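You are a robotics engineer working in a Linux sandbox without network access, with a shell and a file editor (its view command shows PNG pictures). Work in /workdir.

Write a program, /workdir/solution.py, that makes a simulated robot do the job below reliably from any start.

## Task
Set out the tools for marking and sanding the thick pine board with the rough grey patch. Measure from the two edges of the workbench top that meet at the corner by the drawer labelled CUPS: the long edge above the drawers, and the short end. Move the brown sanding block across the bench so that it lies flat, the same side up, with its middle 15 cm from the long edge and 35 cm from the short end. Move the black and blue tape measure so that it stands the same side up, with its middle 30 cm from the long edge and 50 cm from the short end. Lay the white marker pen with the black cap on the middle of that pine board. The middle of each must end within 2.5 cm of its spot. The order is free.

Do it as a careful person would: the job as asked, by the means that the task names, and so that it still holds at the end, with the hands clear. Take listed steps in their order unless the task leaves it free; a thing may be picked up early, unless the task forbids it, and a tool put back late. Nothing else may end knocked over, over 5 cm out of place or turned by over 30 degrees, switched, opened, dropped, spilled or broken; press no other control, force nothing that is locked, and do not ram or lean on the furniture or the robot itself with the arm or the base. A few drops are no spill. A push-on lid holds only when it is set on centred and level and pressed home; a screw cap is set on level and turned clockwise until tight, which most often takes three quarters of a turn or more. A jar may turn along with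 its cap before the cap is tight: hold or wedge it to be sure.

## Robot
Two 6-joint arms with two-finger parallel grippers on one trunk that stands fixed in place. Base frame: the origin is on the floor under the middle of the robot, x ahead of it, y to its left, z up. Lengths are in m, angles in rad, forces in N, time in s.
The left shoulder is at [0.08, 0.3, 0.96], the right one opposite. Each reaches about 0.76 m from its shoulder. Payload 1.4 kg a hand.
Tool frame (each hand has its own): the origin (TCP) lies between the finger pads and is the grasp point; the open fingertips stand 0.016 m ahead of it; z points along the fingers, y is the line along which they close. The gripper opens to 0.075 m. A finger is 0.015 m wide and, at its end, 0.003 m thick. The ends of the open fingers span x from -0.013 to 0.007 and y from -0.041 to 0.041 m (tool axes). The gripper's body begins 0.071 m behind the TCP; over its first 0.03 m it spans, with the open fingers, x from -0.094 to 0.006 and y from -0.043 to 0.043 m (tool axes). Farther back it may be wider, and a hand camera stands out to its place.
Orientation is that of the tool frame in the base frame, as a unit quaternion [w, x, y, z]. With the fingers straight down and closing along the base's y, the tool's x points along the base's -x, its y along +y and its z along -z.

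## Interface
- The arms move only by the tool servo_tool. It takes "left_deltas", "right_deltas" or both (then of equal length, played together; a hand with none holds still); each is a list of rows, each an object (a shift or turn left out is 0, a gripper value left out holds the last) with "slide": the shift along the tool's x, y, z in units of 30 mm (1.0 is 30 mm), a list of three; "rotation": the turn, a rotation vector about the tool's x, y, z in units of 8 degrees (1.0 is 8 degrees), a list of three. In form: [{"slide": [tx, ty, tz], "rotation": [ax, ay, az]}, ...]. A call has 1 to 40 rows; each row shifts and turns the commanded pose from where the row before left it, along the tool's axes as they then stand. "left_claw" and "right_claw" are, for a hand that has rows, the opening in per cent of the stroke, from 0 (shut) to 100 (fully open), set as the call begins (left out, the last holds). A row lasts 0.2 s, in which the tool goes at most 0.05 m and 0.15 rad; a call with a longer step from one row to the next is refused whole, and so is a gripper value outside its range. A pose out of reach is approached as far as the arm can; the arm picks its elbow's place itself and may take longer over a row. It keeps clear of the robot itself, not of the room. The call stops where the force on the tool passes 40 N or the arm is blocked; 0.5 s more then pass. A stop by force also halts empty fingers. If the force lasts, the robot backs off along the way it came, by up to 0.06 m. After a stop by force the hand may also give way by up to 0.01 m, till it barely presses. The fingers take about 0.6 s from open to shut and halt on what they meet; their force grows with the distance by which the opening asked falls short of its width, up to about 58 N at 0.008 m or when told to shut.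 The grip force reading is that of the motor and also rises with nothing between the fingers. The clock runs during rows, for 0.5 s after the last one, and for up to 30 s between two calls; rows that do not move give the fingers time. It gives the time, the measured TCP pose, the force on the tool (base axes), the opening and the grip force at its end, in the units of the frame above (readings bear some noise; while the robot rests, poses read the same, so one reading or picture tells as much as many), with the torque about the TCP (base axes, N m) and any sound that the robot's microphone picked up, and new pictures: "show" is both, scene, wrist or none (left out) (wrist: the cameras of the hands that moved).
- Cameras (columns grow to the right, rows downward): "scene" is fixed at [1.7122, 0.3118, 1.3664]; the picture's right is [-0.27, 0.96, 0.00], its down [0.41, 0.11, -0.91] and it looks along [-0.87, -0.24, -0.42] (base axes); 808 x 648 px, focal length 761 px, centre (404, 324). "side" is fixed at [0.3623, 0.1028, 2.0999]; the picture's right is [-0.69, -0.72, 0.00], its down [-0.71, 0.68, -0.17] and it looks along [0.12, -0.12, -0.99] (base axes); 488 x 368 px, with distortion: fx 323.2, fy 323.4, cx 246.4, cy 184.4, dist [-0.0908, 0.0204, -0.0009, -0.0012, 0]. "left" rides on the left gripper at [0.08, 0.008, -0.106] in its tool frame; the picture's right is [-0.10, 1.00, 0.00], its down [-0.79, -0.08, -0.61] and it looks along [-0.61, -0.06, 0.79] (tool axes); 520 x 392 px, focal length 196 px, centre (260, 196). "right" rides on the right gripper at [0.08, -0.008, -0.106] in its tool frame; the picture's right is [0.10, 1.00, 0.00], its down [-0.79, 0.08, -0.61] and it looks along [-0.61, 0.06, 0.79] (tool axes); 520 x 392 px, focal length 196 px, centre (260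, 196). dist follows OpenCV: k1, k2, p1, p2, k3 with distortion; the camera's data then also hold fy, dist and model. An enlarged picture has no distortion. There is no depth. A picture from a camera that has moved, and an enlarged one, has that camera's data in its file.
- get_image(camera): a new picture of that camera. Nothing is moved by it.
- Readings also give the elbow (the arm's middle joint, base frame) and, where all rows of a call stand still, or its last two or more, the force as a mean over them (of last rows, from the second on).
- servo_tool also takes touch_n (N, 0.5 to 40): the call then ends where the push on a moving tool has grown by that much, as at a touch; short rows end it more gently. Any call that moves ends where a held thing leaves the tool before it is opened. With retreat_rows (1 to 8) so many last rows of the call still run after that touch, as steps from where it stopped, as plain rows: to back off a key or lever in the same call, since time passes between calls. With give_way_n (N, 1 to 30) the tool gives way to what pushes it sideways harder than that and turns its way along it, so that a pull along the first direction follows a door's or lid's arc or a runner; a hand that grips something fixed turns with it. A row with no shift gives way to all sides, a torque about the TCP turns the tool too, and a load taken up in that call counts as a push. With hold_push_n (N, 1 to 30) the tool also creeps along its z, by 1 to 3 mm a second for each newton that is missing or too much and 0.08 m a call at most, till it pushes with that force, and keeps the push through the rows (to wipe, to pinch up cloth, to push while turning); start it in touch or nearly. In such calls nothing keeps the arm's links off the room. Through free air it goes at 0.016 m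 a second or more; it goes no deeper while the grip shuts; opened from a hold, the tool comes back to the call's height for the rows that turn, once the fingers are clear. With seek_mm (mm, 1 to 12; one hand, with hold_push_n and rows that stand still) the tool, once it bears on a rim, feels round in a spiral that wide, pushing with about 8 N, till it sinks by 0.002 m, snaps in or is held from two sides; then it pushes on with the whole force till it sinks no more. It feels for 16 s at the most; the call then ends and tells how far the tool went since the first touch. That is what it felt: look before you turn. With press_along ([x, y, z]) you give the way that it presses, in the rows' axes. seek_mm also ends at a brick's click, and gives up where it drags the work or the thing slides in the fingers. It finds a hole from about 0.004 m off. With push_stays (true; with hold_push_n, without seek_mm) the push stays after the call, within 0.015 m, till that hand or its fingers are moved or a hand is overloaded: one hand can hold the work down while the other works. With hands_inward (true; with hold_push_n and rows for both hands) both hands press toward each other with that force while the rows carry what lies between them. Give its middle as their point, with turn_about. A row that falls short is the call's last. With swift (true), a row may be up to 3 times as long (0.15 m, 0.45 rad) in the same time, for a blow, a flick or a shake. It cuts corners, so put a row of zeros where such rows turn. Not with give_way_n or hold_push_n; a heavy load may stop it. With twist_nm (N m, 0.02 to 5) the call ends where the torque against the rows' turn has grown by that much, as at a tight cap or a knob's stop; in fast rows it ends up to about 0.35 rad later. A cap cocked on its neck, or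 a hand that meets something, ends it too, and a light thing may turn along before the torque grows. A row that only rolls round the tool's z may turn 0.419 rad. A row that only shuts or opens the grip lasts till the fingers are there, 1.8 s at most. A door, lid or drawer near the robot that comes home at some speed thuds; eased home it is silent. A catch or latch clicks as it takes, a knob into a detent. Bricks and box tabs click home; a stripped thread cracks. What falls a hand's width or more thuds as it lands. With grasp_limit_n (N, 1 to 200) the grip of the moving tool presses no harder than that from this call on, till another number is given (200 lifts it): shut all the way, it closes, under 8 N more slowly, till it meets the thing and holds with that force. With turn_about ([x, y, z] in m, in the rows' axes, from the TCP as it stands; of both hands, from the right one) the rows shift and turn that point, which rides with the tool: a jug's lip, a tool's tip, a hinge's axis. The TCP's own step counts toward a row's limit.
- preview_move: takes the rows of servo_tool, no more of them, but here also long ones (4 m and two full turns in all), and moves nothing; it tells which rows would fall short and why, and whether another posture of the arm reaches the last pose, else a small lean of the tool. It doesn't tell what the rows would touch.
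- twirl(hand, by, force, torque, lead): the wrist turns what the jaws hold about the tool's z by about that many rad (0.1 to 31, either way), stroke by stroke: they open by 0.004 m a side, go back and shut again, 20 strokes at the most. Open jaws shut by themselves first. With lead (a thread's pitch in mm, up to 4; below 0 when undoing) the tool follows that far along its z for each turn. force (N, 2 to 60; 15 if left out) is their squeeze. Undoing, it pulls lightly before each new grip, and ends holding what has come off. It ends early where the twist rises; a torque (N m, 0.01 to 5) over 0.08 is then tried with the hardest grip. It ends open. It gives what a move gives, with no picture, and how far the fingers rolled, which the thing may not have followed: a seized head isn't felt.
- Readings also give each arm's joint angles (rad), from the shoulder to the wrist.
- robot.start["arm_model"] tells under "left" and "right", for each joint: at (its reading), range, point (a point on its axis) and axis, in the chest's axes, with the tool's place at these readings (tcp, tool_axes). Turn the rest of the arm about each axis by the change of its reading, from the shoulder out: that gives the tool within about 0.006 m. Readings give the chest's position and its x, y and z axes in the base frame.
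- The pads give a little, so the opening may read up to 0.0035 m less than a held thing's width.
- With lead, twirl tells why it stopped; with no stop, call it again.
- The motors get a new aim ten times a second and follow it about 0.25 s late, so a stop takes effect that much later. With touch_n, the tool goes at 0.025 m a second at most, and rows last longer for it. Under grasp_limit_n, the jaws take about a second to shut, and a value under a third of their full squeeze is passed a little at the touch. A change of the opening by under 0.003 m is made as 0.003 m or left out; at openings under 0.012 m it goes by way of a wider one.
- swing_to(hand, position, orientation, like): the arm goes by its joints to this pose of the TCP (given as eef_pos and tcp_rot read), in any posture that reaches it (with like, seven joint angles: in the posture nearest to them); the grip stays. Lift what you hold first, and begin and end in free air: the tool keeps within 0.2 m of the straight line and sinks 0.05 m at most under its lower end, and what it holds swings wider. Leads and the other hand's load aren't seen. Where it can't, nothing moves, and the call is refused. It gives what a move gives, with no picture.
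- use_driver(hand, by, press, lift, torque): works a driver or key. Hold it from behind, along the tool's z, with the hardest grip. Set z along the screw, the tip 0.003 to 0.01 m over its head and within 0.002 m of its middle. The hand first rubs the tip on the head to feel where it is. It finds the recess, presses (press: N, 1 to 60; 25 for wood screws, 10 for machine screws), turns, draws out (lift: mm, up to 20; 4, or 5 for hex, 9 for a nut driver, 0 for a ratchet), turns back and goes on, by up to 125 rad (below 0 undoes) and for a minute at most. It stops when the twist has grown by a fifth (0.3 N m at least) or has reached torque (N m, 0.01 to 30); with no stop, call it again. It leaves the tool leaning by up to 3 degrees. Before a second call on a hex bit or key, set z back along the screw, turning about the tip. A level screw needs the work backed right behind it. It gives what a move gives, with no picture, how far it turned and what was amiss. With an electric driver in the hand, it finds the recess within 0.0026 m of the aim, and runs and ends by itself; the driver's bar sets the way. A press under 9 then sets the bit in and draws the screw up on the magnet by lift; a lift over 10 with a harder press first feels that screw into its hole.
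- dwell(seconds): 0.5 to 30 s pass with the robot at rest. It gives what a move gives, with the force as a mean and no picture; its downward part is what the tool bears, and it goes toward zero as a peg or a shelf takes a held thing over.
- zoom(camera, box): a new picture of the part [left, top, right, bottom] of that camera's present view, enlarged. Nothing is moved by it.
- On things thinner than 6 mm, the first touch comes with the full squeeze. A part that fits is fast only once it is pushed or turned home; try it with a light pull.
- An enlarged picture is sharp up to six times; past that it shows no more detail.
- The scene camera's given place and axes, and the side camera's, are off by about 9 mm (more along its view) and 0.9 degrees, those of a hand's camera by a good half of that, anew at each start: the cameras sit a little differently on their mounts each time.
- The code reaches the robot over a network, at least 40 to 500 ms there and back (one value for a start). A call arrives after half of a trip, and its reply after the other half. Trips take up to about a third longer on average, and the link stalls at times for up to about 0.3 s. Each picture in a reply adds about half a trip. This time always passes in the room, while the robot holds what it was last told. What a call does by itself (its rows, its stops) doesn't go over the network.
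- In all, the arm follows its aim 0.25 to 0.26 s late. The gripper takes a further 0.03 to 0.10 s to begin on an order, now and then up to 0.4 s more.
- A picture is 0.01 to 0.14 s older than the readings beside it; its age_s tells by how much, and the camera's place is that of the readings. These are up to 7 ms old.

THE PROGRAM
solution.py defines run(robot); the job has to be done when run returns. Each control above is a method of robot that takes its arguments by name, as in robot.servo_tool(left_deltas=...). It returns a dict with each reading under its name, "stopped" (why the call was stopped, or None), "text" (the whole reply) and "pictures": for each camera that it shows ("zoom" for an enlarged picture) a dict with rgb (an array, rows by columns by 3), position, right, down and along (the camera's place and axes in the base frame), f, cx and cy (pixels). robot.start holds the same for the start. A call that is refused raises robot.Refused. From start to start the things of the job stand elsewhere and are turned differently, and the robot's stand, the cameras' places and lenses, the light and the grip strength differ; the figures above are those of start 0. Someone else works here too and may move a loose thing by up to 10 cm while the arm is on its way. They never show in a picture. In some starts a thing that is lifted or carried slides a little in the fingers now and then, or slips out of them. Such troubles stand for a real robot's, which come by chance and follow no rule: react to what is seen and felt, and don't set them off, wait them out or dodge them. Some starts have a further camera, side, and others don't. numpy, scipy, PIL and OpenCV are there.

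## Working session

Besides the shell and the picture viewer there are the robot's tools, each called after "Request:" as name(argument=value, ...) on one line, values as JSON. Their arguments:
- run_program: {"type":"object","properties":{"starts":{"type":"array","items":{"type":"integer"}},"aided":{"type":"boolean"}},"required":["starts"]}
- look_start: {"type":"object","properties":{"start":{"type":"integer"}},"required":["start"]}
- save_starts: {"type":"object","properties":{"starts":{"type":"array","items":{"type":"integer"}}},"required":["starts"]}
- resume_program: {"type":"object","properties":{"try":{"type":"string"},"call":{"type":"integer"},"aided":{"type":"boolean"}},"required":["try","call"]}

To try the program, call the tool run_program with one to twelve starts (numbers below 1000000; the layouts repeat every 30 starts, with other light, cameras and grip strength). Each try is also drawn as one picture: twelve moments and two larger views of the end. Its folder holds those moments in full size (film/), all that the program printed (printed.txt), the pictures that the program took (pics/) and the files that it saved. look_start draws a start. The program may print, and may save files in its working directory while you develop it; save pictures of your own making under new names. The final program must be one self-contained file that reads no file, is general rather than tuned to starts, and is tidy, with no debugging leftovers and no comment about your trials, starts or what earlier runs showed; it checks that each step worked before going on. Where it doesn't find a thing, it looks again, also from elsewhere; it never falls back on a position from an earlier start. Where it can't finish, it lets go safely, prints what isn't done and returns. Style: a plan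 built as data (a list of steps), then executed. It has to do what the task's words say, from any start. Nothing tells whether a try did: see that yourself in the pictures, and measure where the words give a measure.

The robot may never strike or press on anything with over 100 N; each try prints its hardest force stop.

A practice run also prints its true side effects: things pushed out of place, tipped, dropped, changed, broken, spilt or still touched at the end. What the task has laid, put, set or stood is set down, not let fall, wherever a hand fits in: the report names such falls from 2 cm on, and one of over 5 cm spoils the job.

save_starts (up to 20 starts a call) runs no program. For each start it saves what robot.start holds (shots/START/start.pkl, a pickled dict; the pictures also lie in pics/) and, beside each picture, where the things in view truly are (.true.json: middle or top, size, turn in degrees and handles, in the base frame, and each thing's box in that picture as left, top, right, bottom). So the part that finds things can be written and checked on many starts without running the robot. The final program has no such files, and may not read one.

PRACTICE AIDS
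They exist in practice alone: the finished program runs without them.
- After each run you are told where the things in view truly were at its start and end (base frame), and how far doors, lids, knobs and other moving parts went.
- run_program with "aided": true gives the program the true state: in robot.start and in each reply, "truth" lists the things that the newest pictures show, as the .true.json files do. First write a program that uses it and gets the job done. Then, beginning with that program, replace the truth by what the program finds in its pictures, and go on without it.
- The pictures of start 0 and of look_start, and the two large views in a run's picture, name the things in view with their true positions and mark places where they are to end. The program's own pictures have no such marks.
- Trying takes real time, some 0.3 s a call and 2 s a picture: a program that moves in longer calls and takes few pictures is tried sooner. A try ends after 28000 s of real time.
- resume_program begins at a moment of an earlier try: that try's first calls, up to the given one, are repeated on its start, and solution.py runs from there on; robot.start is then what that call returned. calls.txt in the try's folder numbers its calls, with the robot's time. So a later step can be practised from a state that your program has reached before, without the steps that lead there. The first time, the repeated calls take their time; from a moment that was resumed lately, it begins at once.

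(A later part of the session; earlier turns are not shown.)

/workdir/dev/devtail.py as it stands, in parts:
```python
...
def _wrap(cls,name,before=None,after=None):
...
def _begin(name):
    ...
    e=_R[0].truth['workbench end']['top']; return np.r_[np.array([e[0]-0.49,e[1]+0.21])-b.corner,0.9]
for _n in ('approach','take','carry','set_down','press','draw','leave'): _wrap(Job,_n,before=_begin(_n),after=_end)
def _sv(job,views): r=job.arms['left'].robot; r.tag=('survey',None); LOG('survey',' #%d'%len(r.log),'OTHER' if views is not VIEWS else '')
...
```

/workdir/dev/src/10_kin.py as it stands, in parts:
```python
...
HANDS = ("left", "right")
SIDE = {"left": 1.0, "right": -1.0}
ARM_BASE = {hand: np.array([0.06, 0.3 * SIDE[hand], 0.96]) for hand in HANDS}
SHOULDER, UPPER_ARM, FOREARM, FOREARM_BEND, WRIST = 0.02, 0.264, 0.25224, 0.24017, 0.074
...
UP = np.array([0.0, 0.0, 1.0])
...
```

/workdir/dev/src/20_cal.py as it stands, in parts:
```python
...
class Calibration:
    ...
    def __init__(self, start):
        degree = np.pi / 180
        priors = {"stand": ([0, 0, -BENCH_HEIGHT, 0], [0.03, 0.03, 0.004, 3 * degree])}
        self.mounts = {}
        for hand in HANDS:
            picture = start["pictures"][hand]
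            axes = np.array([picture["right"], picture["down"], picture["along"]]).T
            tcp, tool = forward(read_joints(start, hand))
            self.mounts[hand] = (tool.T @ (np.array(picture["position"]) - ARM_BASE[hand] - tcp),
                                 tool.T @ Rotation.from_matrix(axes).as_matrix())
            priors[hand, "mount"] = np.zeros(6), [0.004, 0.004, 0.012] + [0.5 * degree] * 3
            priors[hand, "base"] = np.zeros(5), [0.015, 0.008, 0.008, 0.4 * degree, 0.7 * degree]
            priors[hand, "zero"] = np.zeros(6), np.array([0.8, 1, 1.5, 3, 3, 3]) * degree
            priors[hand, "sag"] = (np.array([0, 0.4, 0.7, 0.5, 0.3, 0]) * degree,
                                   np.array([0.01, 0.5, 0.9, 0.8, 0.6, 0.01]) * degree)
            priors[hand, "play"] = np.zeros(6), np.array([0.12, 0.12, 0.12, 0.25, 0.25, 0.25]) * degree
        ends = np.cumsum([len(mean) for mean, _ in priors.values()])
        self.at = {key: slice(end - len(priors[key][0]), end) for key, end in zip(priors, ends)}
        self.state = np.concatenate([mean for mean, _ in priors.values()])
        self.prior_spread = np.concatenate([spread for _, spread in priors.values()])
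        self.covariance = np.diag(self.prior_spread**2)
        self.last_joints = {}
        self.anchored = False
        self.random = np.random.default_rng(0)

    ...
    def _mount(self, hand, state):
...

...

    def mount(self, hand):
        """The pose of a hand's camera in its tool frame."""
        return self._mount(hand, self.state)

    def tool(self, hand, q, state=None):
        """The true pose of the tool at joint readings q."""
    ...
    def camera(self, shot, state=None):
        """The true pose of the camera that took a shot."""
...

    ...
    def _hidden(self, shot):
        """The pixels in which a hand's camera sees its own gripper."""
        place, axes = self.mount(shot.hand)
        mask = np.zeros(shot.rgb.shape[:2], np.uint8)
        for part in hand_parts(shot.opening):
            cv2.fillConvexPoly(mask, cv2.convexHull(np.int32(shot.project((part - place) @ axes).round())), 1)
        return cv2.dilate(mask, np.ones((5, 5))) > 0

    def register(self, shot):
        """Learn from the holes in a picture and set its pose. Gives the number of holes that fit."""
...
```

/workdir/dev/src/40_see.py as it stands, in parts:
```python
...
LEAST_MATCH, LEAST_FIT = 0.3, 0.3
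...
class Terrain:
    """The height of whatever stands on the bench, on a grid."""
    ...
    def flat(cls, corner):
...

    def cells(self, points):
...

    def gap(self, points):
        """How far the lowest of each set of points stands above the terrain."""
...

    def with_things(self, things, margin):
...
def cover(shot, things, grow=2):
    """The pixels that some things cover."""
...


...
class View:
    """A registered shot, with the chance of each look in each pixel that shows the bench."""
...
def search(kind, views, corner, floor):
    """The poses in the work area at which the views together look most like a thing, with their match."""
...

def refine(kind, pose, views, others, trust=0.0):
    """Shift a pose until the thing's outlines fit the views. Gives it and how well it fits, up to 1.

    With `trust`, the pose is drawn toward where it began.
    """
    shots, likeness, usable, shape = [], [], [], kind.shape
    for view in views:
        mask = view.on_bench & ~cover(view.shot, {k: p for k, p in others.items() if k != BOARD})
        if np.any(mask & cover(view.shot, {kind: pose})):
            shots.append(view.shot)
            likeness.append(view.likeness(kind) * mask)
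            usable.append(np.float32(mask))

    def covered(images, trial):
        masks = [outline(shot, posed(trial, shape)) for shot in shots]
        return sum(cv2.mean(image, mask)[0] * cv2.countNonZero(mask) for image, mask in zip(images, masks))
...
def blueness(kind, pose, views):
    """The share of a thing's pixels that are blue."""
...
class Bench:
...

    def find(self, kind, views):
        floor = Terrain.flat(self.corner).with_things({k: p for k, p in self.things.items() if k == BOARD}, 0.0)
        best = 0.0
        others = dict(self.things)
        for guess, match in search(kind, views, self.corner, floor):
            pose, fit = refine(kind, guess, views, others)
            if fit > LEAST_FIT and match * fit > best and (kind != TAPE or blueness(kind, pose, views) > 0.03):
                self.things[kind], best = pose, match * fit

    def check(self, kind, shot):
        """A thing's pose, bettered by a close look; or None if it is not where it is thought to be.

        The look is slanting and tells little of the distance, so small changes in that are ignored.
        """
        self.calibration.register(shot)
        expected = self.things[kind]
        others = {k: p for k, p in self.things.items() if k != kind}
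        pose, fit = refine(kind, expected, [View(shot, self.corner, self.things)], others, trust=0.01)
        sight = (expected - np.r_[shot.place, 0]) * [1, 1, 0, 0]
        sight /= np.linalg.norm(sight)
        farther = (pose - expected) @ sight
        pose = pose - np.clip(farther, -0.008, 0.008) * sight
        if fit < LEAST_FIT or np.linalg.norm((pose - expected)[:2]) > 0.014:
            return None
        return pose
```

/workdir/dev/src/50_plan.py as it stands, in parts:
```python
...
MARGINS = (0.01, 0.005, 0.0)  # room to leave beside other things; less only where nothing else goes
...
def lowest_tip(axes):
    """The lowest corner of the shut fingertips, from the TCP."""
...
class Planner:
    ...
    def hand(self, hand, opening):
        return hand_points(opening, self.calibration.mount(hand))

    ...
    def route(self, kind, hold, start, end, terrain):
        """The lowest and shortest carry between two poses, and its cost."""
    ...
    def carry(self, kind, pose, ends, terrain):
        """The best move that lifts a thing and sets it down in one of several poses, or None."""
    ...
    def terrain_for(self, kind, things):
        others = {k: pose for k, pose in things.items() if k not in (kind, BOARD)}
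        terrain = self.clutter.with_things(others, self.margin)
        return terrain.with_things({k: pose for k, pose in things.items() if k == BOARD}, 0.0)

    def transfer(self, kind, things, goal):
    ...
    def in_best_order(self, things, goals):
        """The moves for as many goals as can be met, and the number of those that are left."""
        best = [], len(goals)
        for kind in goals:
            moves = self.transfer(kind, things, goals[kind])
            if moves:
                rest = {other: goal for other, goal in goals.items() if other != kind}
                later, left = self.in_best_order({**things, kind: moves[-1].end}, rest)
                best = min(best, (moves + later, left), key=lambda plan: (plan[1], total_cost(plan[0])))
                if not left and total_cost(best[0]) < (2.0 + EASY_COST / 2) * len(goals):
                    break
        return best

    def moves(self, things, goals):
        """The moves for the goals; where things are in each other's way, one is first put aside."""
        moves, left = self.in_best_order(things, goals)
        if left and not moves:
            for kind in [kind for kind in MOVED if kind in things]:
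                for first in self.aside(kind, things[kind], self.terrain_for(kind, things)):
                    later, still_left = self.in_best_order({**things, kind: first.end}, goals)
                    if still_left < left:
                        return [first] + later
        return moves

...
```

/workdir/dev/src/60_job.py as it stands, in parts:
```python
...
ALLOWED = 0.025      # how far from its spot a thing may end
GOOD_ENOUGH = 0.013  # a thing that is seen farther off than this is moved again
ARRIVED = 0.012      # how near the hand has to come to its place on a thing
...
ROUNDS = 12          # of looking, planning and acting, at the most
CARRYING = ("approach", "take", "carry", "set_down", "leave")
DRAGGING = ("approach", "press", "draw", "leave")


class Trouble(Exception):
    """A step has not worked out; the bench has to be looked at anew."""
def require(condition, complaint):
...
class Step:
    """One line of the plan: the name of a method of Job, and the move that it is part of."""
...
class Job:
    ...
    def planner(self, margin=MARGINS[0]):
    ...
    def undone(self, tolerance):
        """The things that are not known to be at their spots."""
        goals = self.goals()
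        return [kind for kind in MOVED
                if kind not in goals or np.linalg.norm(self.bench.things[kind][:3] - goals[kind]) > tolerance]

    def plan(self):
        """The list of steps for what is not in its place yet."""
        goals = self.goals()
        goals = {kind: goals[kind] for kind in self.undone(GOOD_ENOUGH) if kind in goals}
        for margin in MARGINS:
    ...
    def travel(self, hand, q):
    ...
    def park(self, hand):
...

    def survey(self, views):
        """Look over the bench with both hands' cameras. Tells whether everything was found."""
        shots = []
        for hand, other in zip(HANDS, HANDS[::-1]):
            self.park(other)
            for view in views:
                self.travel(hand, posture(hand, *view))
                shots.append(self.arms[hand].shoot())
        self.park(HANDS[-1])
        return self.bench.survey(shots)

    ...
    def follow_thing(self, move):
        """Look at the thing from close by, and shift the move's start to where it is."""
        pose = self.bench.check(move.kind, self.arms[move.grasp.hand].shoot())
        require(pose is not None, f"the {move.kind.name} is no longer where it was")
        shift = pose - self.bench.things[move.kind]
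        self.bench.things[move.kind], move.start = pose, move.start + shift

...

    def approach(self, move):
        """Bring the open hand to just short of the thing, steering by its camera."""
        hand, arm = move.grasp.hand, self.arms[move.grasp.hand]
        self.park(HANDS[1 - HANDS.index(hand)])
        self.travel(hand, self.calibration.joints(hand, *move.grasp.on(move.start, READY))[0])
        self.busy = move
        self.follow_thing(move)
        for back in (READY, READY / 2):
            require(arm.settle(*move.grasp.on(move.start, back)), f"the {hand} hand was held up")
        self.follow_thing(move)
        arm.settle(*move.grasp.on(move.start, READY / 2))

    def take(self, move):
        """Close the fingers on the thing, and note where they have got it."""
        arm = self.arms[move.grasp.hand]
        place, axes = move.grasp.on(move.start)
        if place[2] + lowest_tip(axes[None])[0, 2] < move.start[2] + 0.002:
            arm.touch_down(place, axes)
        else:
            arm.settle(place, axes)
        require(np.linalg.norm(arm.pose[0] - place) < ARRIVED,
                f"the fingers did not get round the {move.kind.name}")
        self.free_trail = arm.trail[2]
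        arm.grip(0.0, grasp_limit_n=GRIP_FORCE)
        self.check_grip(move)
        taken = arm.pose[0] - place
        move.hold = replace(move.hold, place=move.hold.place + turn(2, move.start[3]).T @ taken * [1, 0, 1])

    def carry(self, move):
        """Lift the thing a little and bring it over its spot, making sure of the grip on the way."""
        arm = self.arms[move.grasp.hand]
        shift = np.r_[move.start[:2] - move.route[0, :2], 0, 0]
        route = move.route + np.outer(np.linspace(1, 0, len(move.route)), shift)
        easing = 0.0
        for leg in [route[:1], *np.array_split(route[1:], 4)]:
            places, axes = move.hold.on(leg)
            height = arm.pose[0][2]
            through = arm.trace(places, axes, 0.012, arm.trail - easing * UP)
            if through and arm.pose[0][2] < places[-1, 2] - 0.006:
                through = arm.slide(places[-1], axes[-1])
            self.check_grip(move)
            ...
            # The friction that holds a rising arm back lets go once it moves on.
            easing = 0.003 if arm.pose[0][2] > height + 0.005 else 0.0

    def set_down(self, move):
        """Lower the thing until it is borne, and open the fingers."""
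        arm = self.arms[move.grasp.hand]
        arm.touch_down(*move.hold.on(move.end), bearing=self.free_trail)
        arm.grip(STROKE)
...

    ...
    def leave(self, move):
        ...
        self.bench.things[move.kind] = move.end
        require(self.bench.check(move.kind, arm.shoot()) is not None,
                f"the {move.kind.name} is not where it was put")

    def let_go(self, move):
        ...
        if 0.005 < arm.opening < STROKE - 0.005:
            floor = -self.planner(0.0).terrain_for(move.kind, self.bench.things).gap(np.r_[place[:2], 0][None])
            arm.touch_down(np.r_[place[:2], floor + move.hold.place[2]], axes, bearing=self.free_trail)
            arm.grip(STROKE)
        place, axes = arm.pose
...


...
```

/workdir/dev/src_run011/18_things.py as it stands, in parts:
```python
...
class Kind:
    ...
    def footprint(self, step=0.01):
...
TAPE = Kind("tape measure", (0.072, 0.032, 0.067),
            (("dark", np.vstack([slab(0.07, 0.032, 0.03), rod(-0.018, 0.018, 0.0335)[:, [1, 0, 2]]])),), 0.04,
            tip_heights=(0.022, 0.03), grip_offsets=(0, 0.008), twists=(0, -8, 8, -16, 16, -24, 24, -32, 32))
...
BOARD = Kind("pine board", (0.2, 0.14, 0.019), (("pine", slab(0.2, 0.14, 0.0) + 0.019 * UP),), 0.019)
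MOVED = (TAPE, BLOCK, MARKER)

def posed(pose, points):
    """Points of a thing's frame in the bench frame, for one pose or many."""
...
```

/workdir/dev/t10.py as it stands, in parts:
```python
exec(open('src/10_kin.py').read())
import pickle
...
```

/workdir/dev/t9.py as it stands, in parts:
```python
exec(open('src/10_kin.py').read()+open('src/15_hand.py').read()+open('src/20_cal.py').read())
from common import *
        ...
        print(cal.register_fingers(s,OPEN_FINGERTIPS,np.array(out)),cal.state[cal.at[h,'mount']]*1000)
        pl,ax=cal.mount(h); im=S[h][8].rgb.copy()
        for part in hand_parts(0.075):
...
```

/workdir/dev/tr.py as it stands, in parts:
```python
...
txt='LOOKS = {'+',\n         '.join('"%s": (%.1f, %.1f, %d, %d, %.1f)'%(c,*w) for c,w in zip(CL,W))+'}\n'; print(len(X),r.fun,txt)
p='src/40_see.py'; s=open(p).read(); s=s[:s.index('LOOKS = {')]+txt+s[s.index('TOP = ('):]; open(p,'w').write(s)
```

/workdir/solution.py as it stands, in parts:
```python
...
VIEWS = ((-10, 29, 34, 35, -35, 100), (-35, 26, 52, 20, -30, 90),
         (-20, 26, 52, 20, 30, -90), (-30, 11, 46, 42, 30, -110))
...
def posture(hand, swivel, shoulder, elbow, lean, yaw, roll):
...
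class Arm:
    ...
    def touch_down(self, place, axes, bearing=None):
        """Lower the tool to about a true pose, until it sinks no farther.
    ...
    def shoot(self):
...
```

```bash
cd /workdir/dev; for s in 211 221 232 235; do echo == $s; grep -v "^     " ../runs/012_start$s/log.txt | grep -v -e cand -e "^take" -e "^carry" -e "^set_d" -e "^survey" -e "^press" -e "^draw" -e "^leave"| cut -c1-130; done
```

```text
== 211
   found True pi[ 307. -805.   -0.  148.] ta[ 153. -422.   -0.   88.] sa[ 352. -386.    0.    0.] ma[  75. -749.   -0.   -0.]
approach ta c0.8 L54 o8 z36 y88>45 h16R #20
   check ta holes 3 fit 0.93 [-0.5  1.   1.6]
   check ta holes 2 fit 0.90 [0.5 0.  0. ]
   check ta holes 2 fit 0.88 [ 6.5 -0.   0. ]
approach sa c0.2 L48 o0 z21 y0>0 h16L #39
   check sa holes 3 fit 0.00 [ 26.5 -30.   -2.6]
let_go
   found True pi[ 308. -807.   -0.  148.] ta[ 303. -495.   -0.   47.] sa[ 436. -423.    0.   -2.] ma[  75. -751.   -0.   -0.]
approach ma c0.1 L36 o0 z16 y-0>0 h35R #63
   check ma holes 5 fit 0.91 [-1. -2.  0.]
   check ma holes 2 fit 0.90 [-0.5 -0.5  0. ]
   check ma holes 4 fit 0.95 [0.  2.  0.4]
approach sa~ c5.3 L52 o27 z42 y-2>-2 h0L #86
   check sa holes 3 fit 0.84 [-1.   0.   0.5]
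   check sa holes 2 fit 0.75 [-0.5  0.5  1. ]
   check sa holes 4 fit 0.78 [ 9.5 -3.   0.5]
approach sa c0.2 L42 o0 z22 y-2>0 h16L #105
   check sa holes 3 fit 0.76 [ 9. -4.  0.]
   check sa holes 2 fit 0.50 [8. 0. 0.]
   check sa holes 6 fit 0.74 [12.   0.   0.5]
   found True pi[ 309. -806.   -0.  148.] ta[ 305. -496.   -0.   47.] sa[ 161. -351.    0.    1.] ma[ 311. -806.   19.   -1.]
cpu 16.876918626000002
== 221
   found True pi[ 334. -660.   -0.   83.] ta[ 236. -470.   -0.   88.] sa[ 388. -243.    0.    0.] ma[ 118. -513.   -0.   -0.]
approach ta c3.1 L54 o8 z36 y-76>-30 h16L #22
   check ta holes 3 fit 0.87 [-0.5 -0.   3.2]
   check ta holes 0 fit 0.88 [0.5 0.5 2.4]
   check ta holes 3 fit 0.92 [12.   1.5  0. ]
approach sa c2.7 L51 o36 z21 y0>0 h16L #55
   check sa holes 0 fit 0.70 [-0.5  0.5  0. ]
   check sa holes 0 fit 0.54 [-2.   0.5  0. ]
   check sa holes 3 fit 0.76 [ 5.5 -2.   0. ]
approach ma c1.5 L48 o24 z15 y-0>15 h35R #78
   check ma holes 4 fit 0.90 [-0.   1.5  0.4]
   check ma holes 0 fit 0.93 [ 3.5 -2.   0. ]
   check ma holes 0 fit 0.91 [0. 0. 0.]
   found True pi[ 334. -659.   -0.   82.] ta[ 312. -507.   -0.  150.] sa[ 153. -353.    0.    0.] ma[ 334. -661.   19.   14.]
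approach ta c1.2 L57 o0 z36 y-30>-15 h16L #124
   check ta holes 2 fit 0.96 [-1.  -1.  -1.6]
   check ta holes 0 fit 0.95 [-1.5 -0.5  3.2]
   check ta holes 0 fit 0.95 [ 9.  -0.5  2.4]
   found True pi[ 333. -660.   -0.   81.] ta[ 305. -506.   -0.  156.] sa[ 152. -353.    0.   -1.] ma[ 336. -660.   19.   14.]
cpu 18.74528071
== 232
   found True pi[ 275. -762.   -0.   55.] ta[ 249. -455.   -0.   92.] sa[ 160. -254.    0.    1.] ma[  53. -721.   -0.   -2.]
approach ta c3.2 L51 o8 z37 y-64>-30 h16L #22
   check ta holes 4 fit 0.91 [ 1. -1.  0.]
   check ta holes 0 fit 0.89 [-2.   0.5  0. ]
   check ta holes 3 fit 0.94 [12.5  3.   0. ]
approach ma c0.2 L45 o0 z16 y-2>0 h35R #45
   check ma holes 4 fit 0.95 [-5.  -2.5  1.3]
   check ma holes 2 fit 0.92 [-3.  -2.   0.8]
   check ma holes 5 fit 0.94 [-0.5  0.  -0.4]
   found True pi[ 275. -761.   -0.   55.] ta[ 312. -506.   -0.  147.] sa[ 160. -254.    0.    1.] ma[ 276. -762.   19.   -0.]
approach ta c0.5 L54 o8 z36 y-33>-30 h16L #90
   check ta holes 3 fit 0.95 [0.  0.  0.8]
   check ta holes 2 fit 0.96 [-1.   1.5 -2.4]
   check ta holes 3 fit 0.97 [8.5 3.5 1.6]
   found True pi[ 275. -763.   -0.   55.] ta[ 308. -501.   -0.  152.] sa[ 160. -254.    0.    1.] ma[ 276. -762.   19.    0.]
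approach sa~ c4.8 L40 o24 z44 y1>1 h0L #132
   check sa holes 3 fit 0.87 [ 2.5 -0.5 -0.5]
   check sa holes 2 fit 0.88 [ 1. -2. -1.]
   check sa holes 3 fit 0.92 [8.  3.5 1. ]
approach sa c0.0 L18 o0 z23 y1>0 h16L #148
   check sa holes 4 fit 0.91 [8.5 4.5 1.6]
   check sa holes 4 fit 0.80 [ 8.  -0.5  0. ]
   check sa holes 4 fit 0.90 [9.5 1.  1. ]
   found True pi[ 276. -761.   -0.   54.] ta[ 309. -501.   -0.  150.] sa[ 159. -349.    0.    1.] ma[ 276. -761.   19.    0.]
cpu 22.689832365
== 235
   found True pi[ 120. -748.   -0.   44.] ta[ 134. -411.   -0.   90.] sa[ 248. -394.    0.    1.] ma[ 108. -590.   -0.   -1.]
approach ta c1.7 L42 o0 z38 y-82>-45 h16L #20
   check ta holes 3 fit 0.95 [-2.5  2.5 -2.4]
   check ta holes 2 fit 0.95 [-2.   0.5 -0.8]
   check ta holes 4 fit 0.96 [ 8.   1.5 -0.8]
approach sa c0.1 L24 o0 z23 y1>0 h16L #40
   check sa holes 5 fit 0.89 [ 2.   0.5 -1. ]
   check sa holes 5 fit 0.78 [2.  0.  0.5]
   check sa holes 4 fit 0.93 [-1.5  2.5  1. ]
approach ma c0.1 L24 o0 z17 y-1>0 h35R #65
   check ma holes 3 fit 0.89 [0.  0.5 0.4]
   check ma holes 2 fit 0.25 [26.5 -3.   1.7]
let_go
   found True pi[ 120. -748.   -0.   44.] ta[ 305. -503.   -0.  132.] sa[ 145. -347.    0.    1.] ma[ 175. -593.   -0.   -1.]
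approach ma c0.1 L33 o0 z17 y-1>0 h35R #93
   check ma holes 0 fit 0.86 [-1.  1.  0.]
   check ma holes 0 fit 0.80 [ 0.5 -1.   0.8]
   check ma holes 5 fit 0.94 [2.  0.5 0. ]
   found True pi[ 120. -749.   -0.   44.] ta[ 305. -503.   -0.  134.] sa[ 145. -347.    0.    1.] ma[ 123. -746.   19.   -0.]
cpu 17.226614279
```

```bash
cd /workdir/dev; grep -v cand ../runs/012_start226/log.txt | cut -c1-150 | awk '/approach sa c/{f=1} f' | head -14; echo ...; grep -e found ../runs/012_start226/log.txt; grep -v cand ../runs/012_start226/log.txt | cut -c1-150 | head -34 | tail -30 | grep -v "^take\|^carry"
```

```text
approach sa c3.3 L54 o36 z26 y-3>0 h16L #68
   check sa holes 4 fit 0.93 [-1.5 -2.  -1. ]
     #72 err [ 0.7 -0.1  1.3] [-0.   0.2  0.1] z 77.6 trail [ 4.5 -0.2 -2.7] F [-5.3  1.7 -1.5] open 75.0
     #73 err [ 0.  -1.4 -0.3] [0.3 0.5 0.1] z 50.9 trail [ 4.7  1.1 -2.4] F [-0.3  0.3  0.6] open 75.0
   check sa holes 0 fit 0.92 [-1.5  1.  -1. ]
take  #75
     #75 err [0.2 1.  0.3] [-0.  0.  0.] z 26.5 trail [ 4.6  0.  -2.6] F [-14.1   5.4  -1.6] open 75.0
     grip 61.5 31N z 27.4
carry  #77
     #77 err [ 1.   1.1 -4.2] [-0.1  0.3 -0.6] z 39.3 trail [ 1.5 -0.5  0.9] F [ 6.2 -2.8  1.5] open 61.5
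     #78 err [  0.9   0.5 -13.2] [ 0.2  1.  -0.3] z 30.2 trail [ 0.9 -1.  11.1] F [ 7.8 -3.  -0.8] open 61.5
     #79 err [-1.9  0.5 -5.8] [ 0.6  1.9 -0.4] z 37.7 trail [ 3.2 -1.7 16.6] F [-0.9  0.9 -3.5] open 61.5
     #80 err [ 2.5 -0.8  7.6] [ 0.8  1.3 -0.6] z 51.0 trail [ 1.  -1.   8.7] F [ 5.7 -3.  -0.5] open 61.5
     #81 err [ 0.1 -0.3 -1.9] [ 0.4  1.5 -0.6] z 41.6 trail [ 1.3 -0.9  7.4] F [ 4.3 -2.3 -0.3] open 61.5
...
   found True pi[ 405. -703.   -0.  107.] ta[ 147. -515.   -0.   91.] sa[ 423. -353.    0.    0.] ma[  68. -598.   -0.    0.]
   found True pi[ 406. -704.   -0.  108.] ta[ 147. -516.   -0.   91.] sa[ 384. -384.    0.   -3.] ma[  68. -600.   -0.   -0.]
   found True pi[ 411. -699.   -0.  107.] ta[ 309. -495.   -0.   59.] sa[ 152. -351.    0.    0.] ma[ 402. -713.   19.   -7.]
   found True pi[ 411. -698.   -0.  108.] ta[ 311. -496.   -0.   60.] sa[ 154. -351.    0.    2.] ma[ 412. -700.   19.    1.]
     #23 err [-0.1 -1.4  1.9] [-0.2 -0.4 -0.6] z 90.9 trail [ 2.2  2.3 -6.8] F [-2.3  0.7  2.3] open 75.0
     #24 err [ 2.1 -0.6  8.8] [-0.9 -1.6  0.1] z 74.0 trail [ -0.3   3.1 -15.1] F [-7.5  2.9  0.3] open 75.0
     #25 err [ 3.2 -1.2  8.5] [-1.1 -2.   0.1] z 73.7 trail [ -2.8   4.1 -18.9] F [-2.6 -0.8  2.3] open 75.0
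let_go
     #26 err [ 2.2 -0.7 -5.2] [ 0.2  0.2 -0.3] z 83.7 trail [-2.   0.7  5.3] F [ 5.8 -2.1 -0.9] open 75.0
     grip 75.0 0N z 83.7
     #28 err [-1.   0.4 -8.2] [ 0.3  0.9 -0. ] z 116.8 trail [-0.7  0.1 13.5] F [-0.4  0.5 -2.1] open 75.0
survey  #29 
   found True pi[ 406. -704.   -0.  108.] ta[ 147. -516.   -0.   91.] sa[ 384. -384.    0.   -3.] ma[  68. -600.   -0.   -0.]
approach ta c0.5 L54 o0 z36 y91>60 h16R #47
   check ta holes 3 fit 0.93 [-0.5  2.   1.6]
     #49 err [ 0.1 -0.2 -1. ] [-0.4  0.1 -0.6] z 85.3 trail [ 1.1  3.1 -1.3] F [-5.5  1.  -1.5] open 75.0
     #50 err [2.4 2.2 5.5] [ 0.6 -0.6  0.1] z 66.7 trail [-1.3  0.9 -6.8] F [ 0.6 -0.6  2. ] open 75.0
     #51 err [0.4 1.7 0.4] [ 0.5 -0.2  0.1] z 61.6 trail [-0.5  0.3 -4.4] F [ 1.2 -0.8  2.3] open 75.0
   check ta holes 0 fit 0.92 [1.  1.  0.8]
     #53 err [ 0.3 -0.   2.9] [ 0.9 -0.5  0.1] z 39.2 trail [-0.9  0.3 -7.3] F [ 0.3 -0.2  1.8] open 75.0
     grip 31.8 32N z 36.0
     #55 err [ -0.4  -2.2 -14.5] [-0.3  1.1  0.2] z 37.5 trail [-0.4  1.7 10.4] F [ 6.1 -0.2 -0.8] open 31.8
     #56 err [ -5.5  -4.  -11.8] [-1.9  2.6 -0.2] z 40.3 trail [ 5.2  5.8 22. ] F [ 0.8 -0.2 -4.3] open 31.8
     #57 err [-1.9  1.1 12.2] [-1.2  1.9  0.1] z 64.3 trail [7.6 5.  9.7] F [-4.8 -0.8 -3.9] open 31.8
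     #58 err [-0.9  1.  -5.7] [-1.4  2.6  0.2] z 46.3 trail [ 8.8  4.1 12.3] F [-6.5 -2.3 -3.4] open 31.8
     #59 err [ 0.4  0.8 -2.4] [-1.5  2.7  0. ] z 49.6 trail [ 8.9  3.5 14.6] F [-7.9 -2.7 -4.1] open 31.8
     #60 err [ 1.2 -0.6  0.7] [-1.4  2.7 -0. ] z 52.8 trail [ 8.4  4.3 14. ] F [-8.2 -2.3 -4.8] open 31.8
set_down  #61
     #61 err [ 1.5  0.4 -1.4] [-1.4  2.8 -0.1] z 42.7 trail [ 7.5  4.1 15.4] F [ 1.4 -0.3 -1.5] open 31.8
     #62 err [6.  2.3 5.6] [-0.9  1.4  0. ] z 39.6 trail [2.1 2.  9.8] F [7.9 2.2 0.3] open 31.8
     #63 err [6.7 2.8 8.6] [-0.7  1.   0.1] z 38.7 trail [1.3 1.4 6.7] F [7.  1.7 1.5] open 31.8
     #64 err [ 6.1  1.7 -1.8] [ 0.2 -1.5  0.1] z 36.9 trail [-4.9 -0.3 -5.5] F [7.3 2.1 2.4] open 31.8
```

```bash
cd /workdir/dev; cat > ed.py <<'E'
def sub(path, pairs):
    t=open(path).read()
    for a,b in pairs:
        assert t.count(a)==1,(path,a,t.count(a))
        t=t.replace(a,b)
    open(path,'w').write(t)
E
python - <<'E'
from ed import sub
sub('src/20_cal.py',[
('''    def mount(self, hand):
        """The pose of a hand's camera in its tool frame."""
        return self._mount(hand, self.state)

''',''),
('''        place, axes = self.mount(shot.hand)
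''','''        place, axes = self._mount(shot.hand, self.state)
'''),
('''        self.mounts = {}
''','''        self.mounts = {}  # the pose of each camera in its tool frame, as given
''')])
sub('src/50_plan.py',[('self.calibration.mount(hand)','self.calibration.mounts[hand]')])
sub('src/40_see.py',[
('''    def find(self, kind, views):
        floor = Terrain.flat(self.corner).with_things({k: p for k, p in self.things.items() if k == BOARD}, 0.0)
        best = 0.0
        others = dict(self.things)
        for guess, match in search(kind, views, self.corner, floor):
            pose, fit = refine(kind, guess, views, others)
            if fit > LEAST_FIT and match * fit > best and (kind != TAPE or blueness(kind, pose, views) > 0.03):
                self.things[kind], best = pose, match * fit

    def check(self, kind, shot):
        """A thing's pose, bettered by a close look; or None if it is not where it is thought to be.

        The look is slanting and tells little of the distance, so small changes in that are ignored.
        """
        self.calibration.register(shot)
        expected = self.things[kind]
        others = {k: p for k, p in self.things.items() if k != kind}
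        pose, fit = refine(kind, expected, [View(shot, self.corner, self.things)], others, trust=0.01)
        sight = (expected - np.r_[shot.place, 0]) * [1, 1, 0, 0]
''','''    def find(self, kind, views):
        """Note where a thing lies: on the bench, on the board, or across the board's edge."""
        floor = Terrain.flat(self.corner).with_things(only(self.things, BOARD), 0.0)
        best = 0.0
        for guess, match in search(kind, views, self.corner, floor):
            under = floor.heights[floor.cells(posed(guess, kind.footprint()))]
            for height in np.unique(np.linspace(under.min(), under.max(), 3)):
                pose, fit = refine(kind, np.r_[guess[:2], height, guess[3]], views, self.things)
                if fit > LEAST_FIT and match * fit > best and (kind != TAPE or blueness(kind, pose, views) > 0.03):
                    self.things[kind], best = pose, match * fit

    def view(self, shot):
        self.calibration.register(shot)
        return View(shot, self.corner, self.things)

    def gone(self, kind, view):
        """Whether a view shows that a thing is not where it is thought to be."""
        pose, fit = refine(kind, self.things[kind], [view], self.things, trust=0.01)
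        return fit < 0 or np.linalg.norm((pose - self.things[kind])[:2]) > 0.022

    def check(self, kind, view):
        """A thing's pose, bettered by a close look; or None if it is not seen where it is thought to be.

        The look is slanting and tells little of the distance, so small changes in that are ignored.
        """
        expected = self.things[kind]
        pose, fit = refine(kind, expected, [view], self.things, trust=0.01)
        sight = (expected - np.r_[view.shot.place, 0]) * [1, 1, 0, 0]
'''),
('''def refine(kind, pose, views, others, trust=0.0):''','''def refine(kind, pose, views, things, trust=0.0):'''),
('''~cover(view.shot, {k: p for k, p in others.items() if k != BOARD})''','''~cover(view.shot, without(things, kind, BOARD))'''),
])
sub('src/18_things.py',[
('''def posed(pose, points):''','''def only(things, *kinds):
    return {kind: value for kind, value in things.items() if kind in kinds}


def without(things, *kinds):
    return {kind: value for kind, value in things.items() if kind not in kinds}


def posed(pose, points):''')])
sub('src/50_plan.py',[
('''        others = {k: pose for k, pose in things.items() if k not in (kind, BOARD)}
        terrain = self.clutter.with_things(others, self.margin)
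        return terrain.with_things({k: pose for k, pose in things.items() if k == BOARD}, 0.0)
''','''        """What a thing, and the hand that moves it, have to keep clear of."""
        terrain = self.clutter.with_things(without(things, kind, BOARD), self.margin)
        return terrain.with_things(only(things, BOARD), 0.0)
'''),
('''                rest = {other: goal for other, goal in goals.items() if other != kind}
                later, left = self.in_best_order({**things, kind: moves[-1].end}, rest)
''','''                later, left = self.in_best_order({**things, kind: moves[-1].end}, without(goals, kind))
'''),
('''            for kind in [kind for kind in MOVED if kind in things]:
''','''            for kind in without(things, BOARD):
''')])
sub('src/60_job.py',[
('GOOD_ENOUGH = 0.013','GOOD_ENOUGH = 0.015'),
('''CARRYING = ("approach", "take", "carry", "set_down", "leave")
DRAGGING = ("approach", "press", "draw", "leave")
''','''CARRYING = ("glance", "approach", "take", "carry", "set_down", "leave")
DRAGGING = ("glance", "approach", "press", "draw", "leave")
'''),
('''        goals = self.goals()
        goals = {kind: goals[kind] for kind in self.undone(GOOD_ENOUGH) if kind in goals}
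        for margin in MARGINS:
            moves = self.planner(margin).moves(self.bench.things, goals)
            if moves:
                return [Step(action, move) for move in moves for action in (DRAGGING if move.dragged else CARRYING)]
        return []
''','''        goals = {kind: self.goals()[kind] for kind in self.undone(GOOD_ENOUGH) if kind in self.goals()}
        for margin in MARGINS:
            moves = self.planner(margin).moves(self.bench.things, goals)
            steps = [Step(action, move) for move in moves for action in (DRAGGING if move.dragged else CARRYING)]
            if steps:
                return steps[1:]  # the bench has just been looked over, so the first glance is left out
        return []
'''),
('''    def survey(self, views):
        """Look over the bench with both hands' cameras. Tells whether everything was found."""
        shots = []
        for hand, other in zip(HANDS, HANDS[::-1]):
            self.park(other)
''','''    def view(self, hand):
        return self.bench.view(self.arms[hand].shoot())

    def height_above_floor(self, kind, point):
        return self.planner(0.0).terrain_for(kind, self.bench.things).gap(point[None])

    def survey(self, views):
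        """Look over the bench with both hands' cameras. Tells whether everything was found."""
        shots = []
        for hand in HANDS:
            self.park(OTHER[hand])
'''),
('''self.bench.check(move.kind, self.arms[move.grasp.hand].shoot())''','''self.bench.check(move.kind, self.view(move.grasp.hand))'''),
('''    def approach(self, move):
        """Bring the open hand to just short of the thing, steering by its camera."""
        hand, arm = move.grasp.hand, self.arms[move.grasp.hand]
        self.park(HANDS[1 - HANDS.index(hand)])
''','''    def glance(self, move):
        """Make sure from above that everything is where the plan takes it to be."""
        hand = move.grasp.hand
        self.park(OTHER[hand])
        self.travel(hand, posture(hand, *VIEWS[0]))
        view = self.view(hand)
        for kind in self.bench.things:
            require(not self.bench.gone(kind, view), f"the {kind.name} is not where it should be")

    def approach(self, move):
        """Bring the open hand to just short of the thing, steering by its camera."""
        hand, arm = move.grasp.hand, self.arms[move.grasp.hand]
'''),
('''        if place[2] + lowest_tip(axes[None])[0, 2] < move.start[2] + 0.002:
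''','''        if self.height_above_floor(move.kind, place + lowest_tip(axes[None])[0]) < 0.002:
'''),
('''            easing = 0.003 if arm.pose[0][2] > height + 0.005 else 0.0

''','''            easing = 0.003 if arm.pose[0][2] > height + 0.005 else 0.0
        self.bench.things[move.kind] = route[-1]

'''),
('''        """Lower the thing until it is borne, and open the fingers."""
        arm = self.arms[move.grasp.hand]
''','''        """Lower the thing until it is borne, and open the fingers. If its board has gone, take it back."""
        arm = self.arms[move.grasp.hand]
        if move.end[2] > 0 and self.bench.gone(BOARD, self.view(move.grasp.hand)):
            self.carry(replace(move, start=move.end, route=move.route[::-1]))
            raise Trouble(f"the {BOARD.name} is no longer where it was")
'''),
('''        require(self.bench.check(move.kind, arm.shoot()) is not None,
''','''        require(self.bench.check(move.kind, self.view(move.grasp.hand)) is not None,
'''),
('''            floor = -self.planner(0.0).terrain_for(move.kind, self.bench.things).gap(np.r_[place[:2], 0][None])
            arm.touch_down(np.r_[place[:2], floor + move.hold.place[2]], axes, bearing=self.free_trail)
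''','''            drop = self.height_above_floor(move.kind, place) - move.hold.place[2]
            arm.touch_down(place - drop * UP, axes, bearing=self.free_trail)
'''),
])
sub('src/10_kin.py',[('''SIDE = {"left": 1.0, "right": -1.0}
''','''OTHER = {"left": "right", "right": "left"}
SIDE = {"left": 1.0, "right": -1.0}
''')])
sub('devtail.py',[("for _n in ('approach',","_wrap(Job,'glance',before=_begin('glance'))\nfor _n in ('approach',")])
E
sed -i 's/cal.mount(/cal._mount_(/' rp.py; cat src/*.py devtail.py > ../solution.py; sed -n '/def plan/,/def follow_thing/p' src/60_job.py
```

```text
    def planner(self, margin=MARGINS[0]):
        return Planner(self.calibration, self.bench, self.failed, margin)

    def goals(self):
        """The spots of the things that have been found."""
        things = self.bench.things
        goals = {kind: np.r_[self.bench.corner + offset, 0.0]
                 for kind, offset in FROM_CORNER.items() if kind in things}
        if BOARD in things and MARKER in things:
            goals[MARKER] = np.r_[things[BOARD][:2], BOARD.size[2]]
        return goals

    def undone(self, tolerance):
        """The things that are not known to be at their spots."""
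        goals = self.goals()
        return [kind for kind in MOVED
                if kind not in goals or np.linalg.norm(self.bench.things[kind][:3] - goals[kind]) > tolerance]

    def plan(self):
        """The list of steps for what is not in its place yet."""
        goals = {kind: self.goals()[kind] for kind in self.undone(GOOD_ENOUGH) if kind in self.goals()}
        for margin in MARGINS:
            moves = self.planner(margin).moves(self.bench.things, goals)
            steps = [Step(action, move) for move in moves for action in (DRAGGING if move.dragged else CARRYING)]
            if steps:
                return steps[1:]  # the bench has just been looked over, so the first glance is left out
        return []

    # Getting about and looking.

    def travel(self, hand, q):
        arm = self.arms[hand]
        for stop in self.planner().way(hand, arm.joints, q, self.bench.things):
            require(arm.swing(stop), f"the {hand} arm was stopped on its way")

    def park(self, hand):
        if np.abs(self.arms[hand].joints - posture(hand, *PARKED)).max() > 0.1:
            self.travel(hand, posture(hand, *PARKED))

    def clear_hands(self):
        """Have both hands empty and well above the bench."""
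        if self.busy:
            self.let_go(self.busy)
            self.busy = None
        for arm in self.arms.values():
            place, axes = arm.pose
            if place[2] < 0.1:
                arm.slide(np.r_[place[:2], 0.125], axes, step=0.025)

    def view(self, hand):
        return self.bench.view(self.arms[hand].shoot())

    def height_above_floor(self, kind, point):
        return self.planner(0.0).terrain_for(kind, self.bench.things).gap(point[None])

    def survey(self, views):
        """Look over the bench with both hands' cameras. Tells whether everything was found."""
        shots = []
        for hand in HANDS:
            self.park(OTHER[hand])
            for view in views:
                self.travel(hand, posture(hand, *view))
                shots.append(self.arms[hand].shoot())
        self.park(HANDS[-1])
        return self.bench.survey(shots)

    def look_and_plan(self):
        """The steps that are left. Where something is missing or has no way, it looks from elsewhere too."""
        for views in (VIEWS, OTHER_VIEWS):
            if self.survey(views):
                plan = self.plan()
                if plan or not self.undone(GOOD_ENOUGH):
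                    return plan
        return self.plan()

    # The steps of a plan and their checks.

    def follow_thing(self, move):
```

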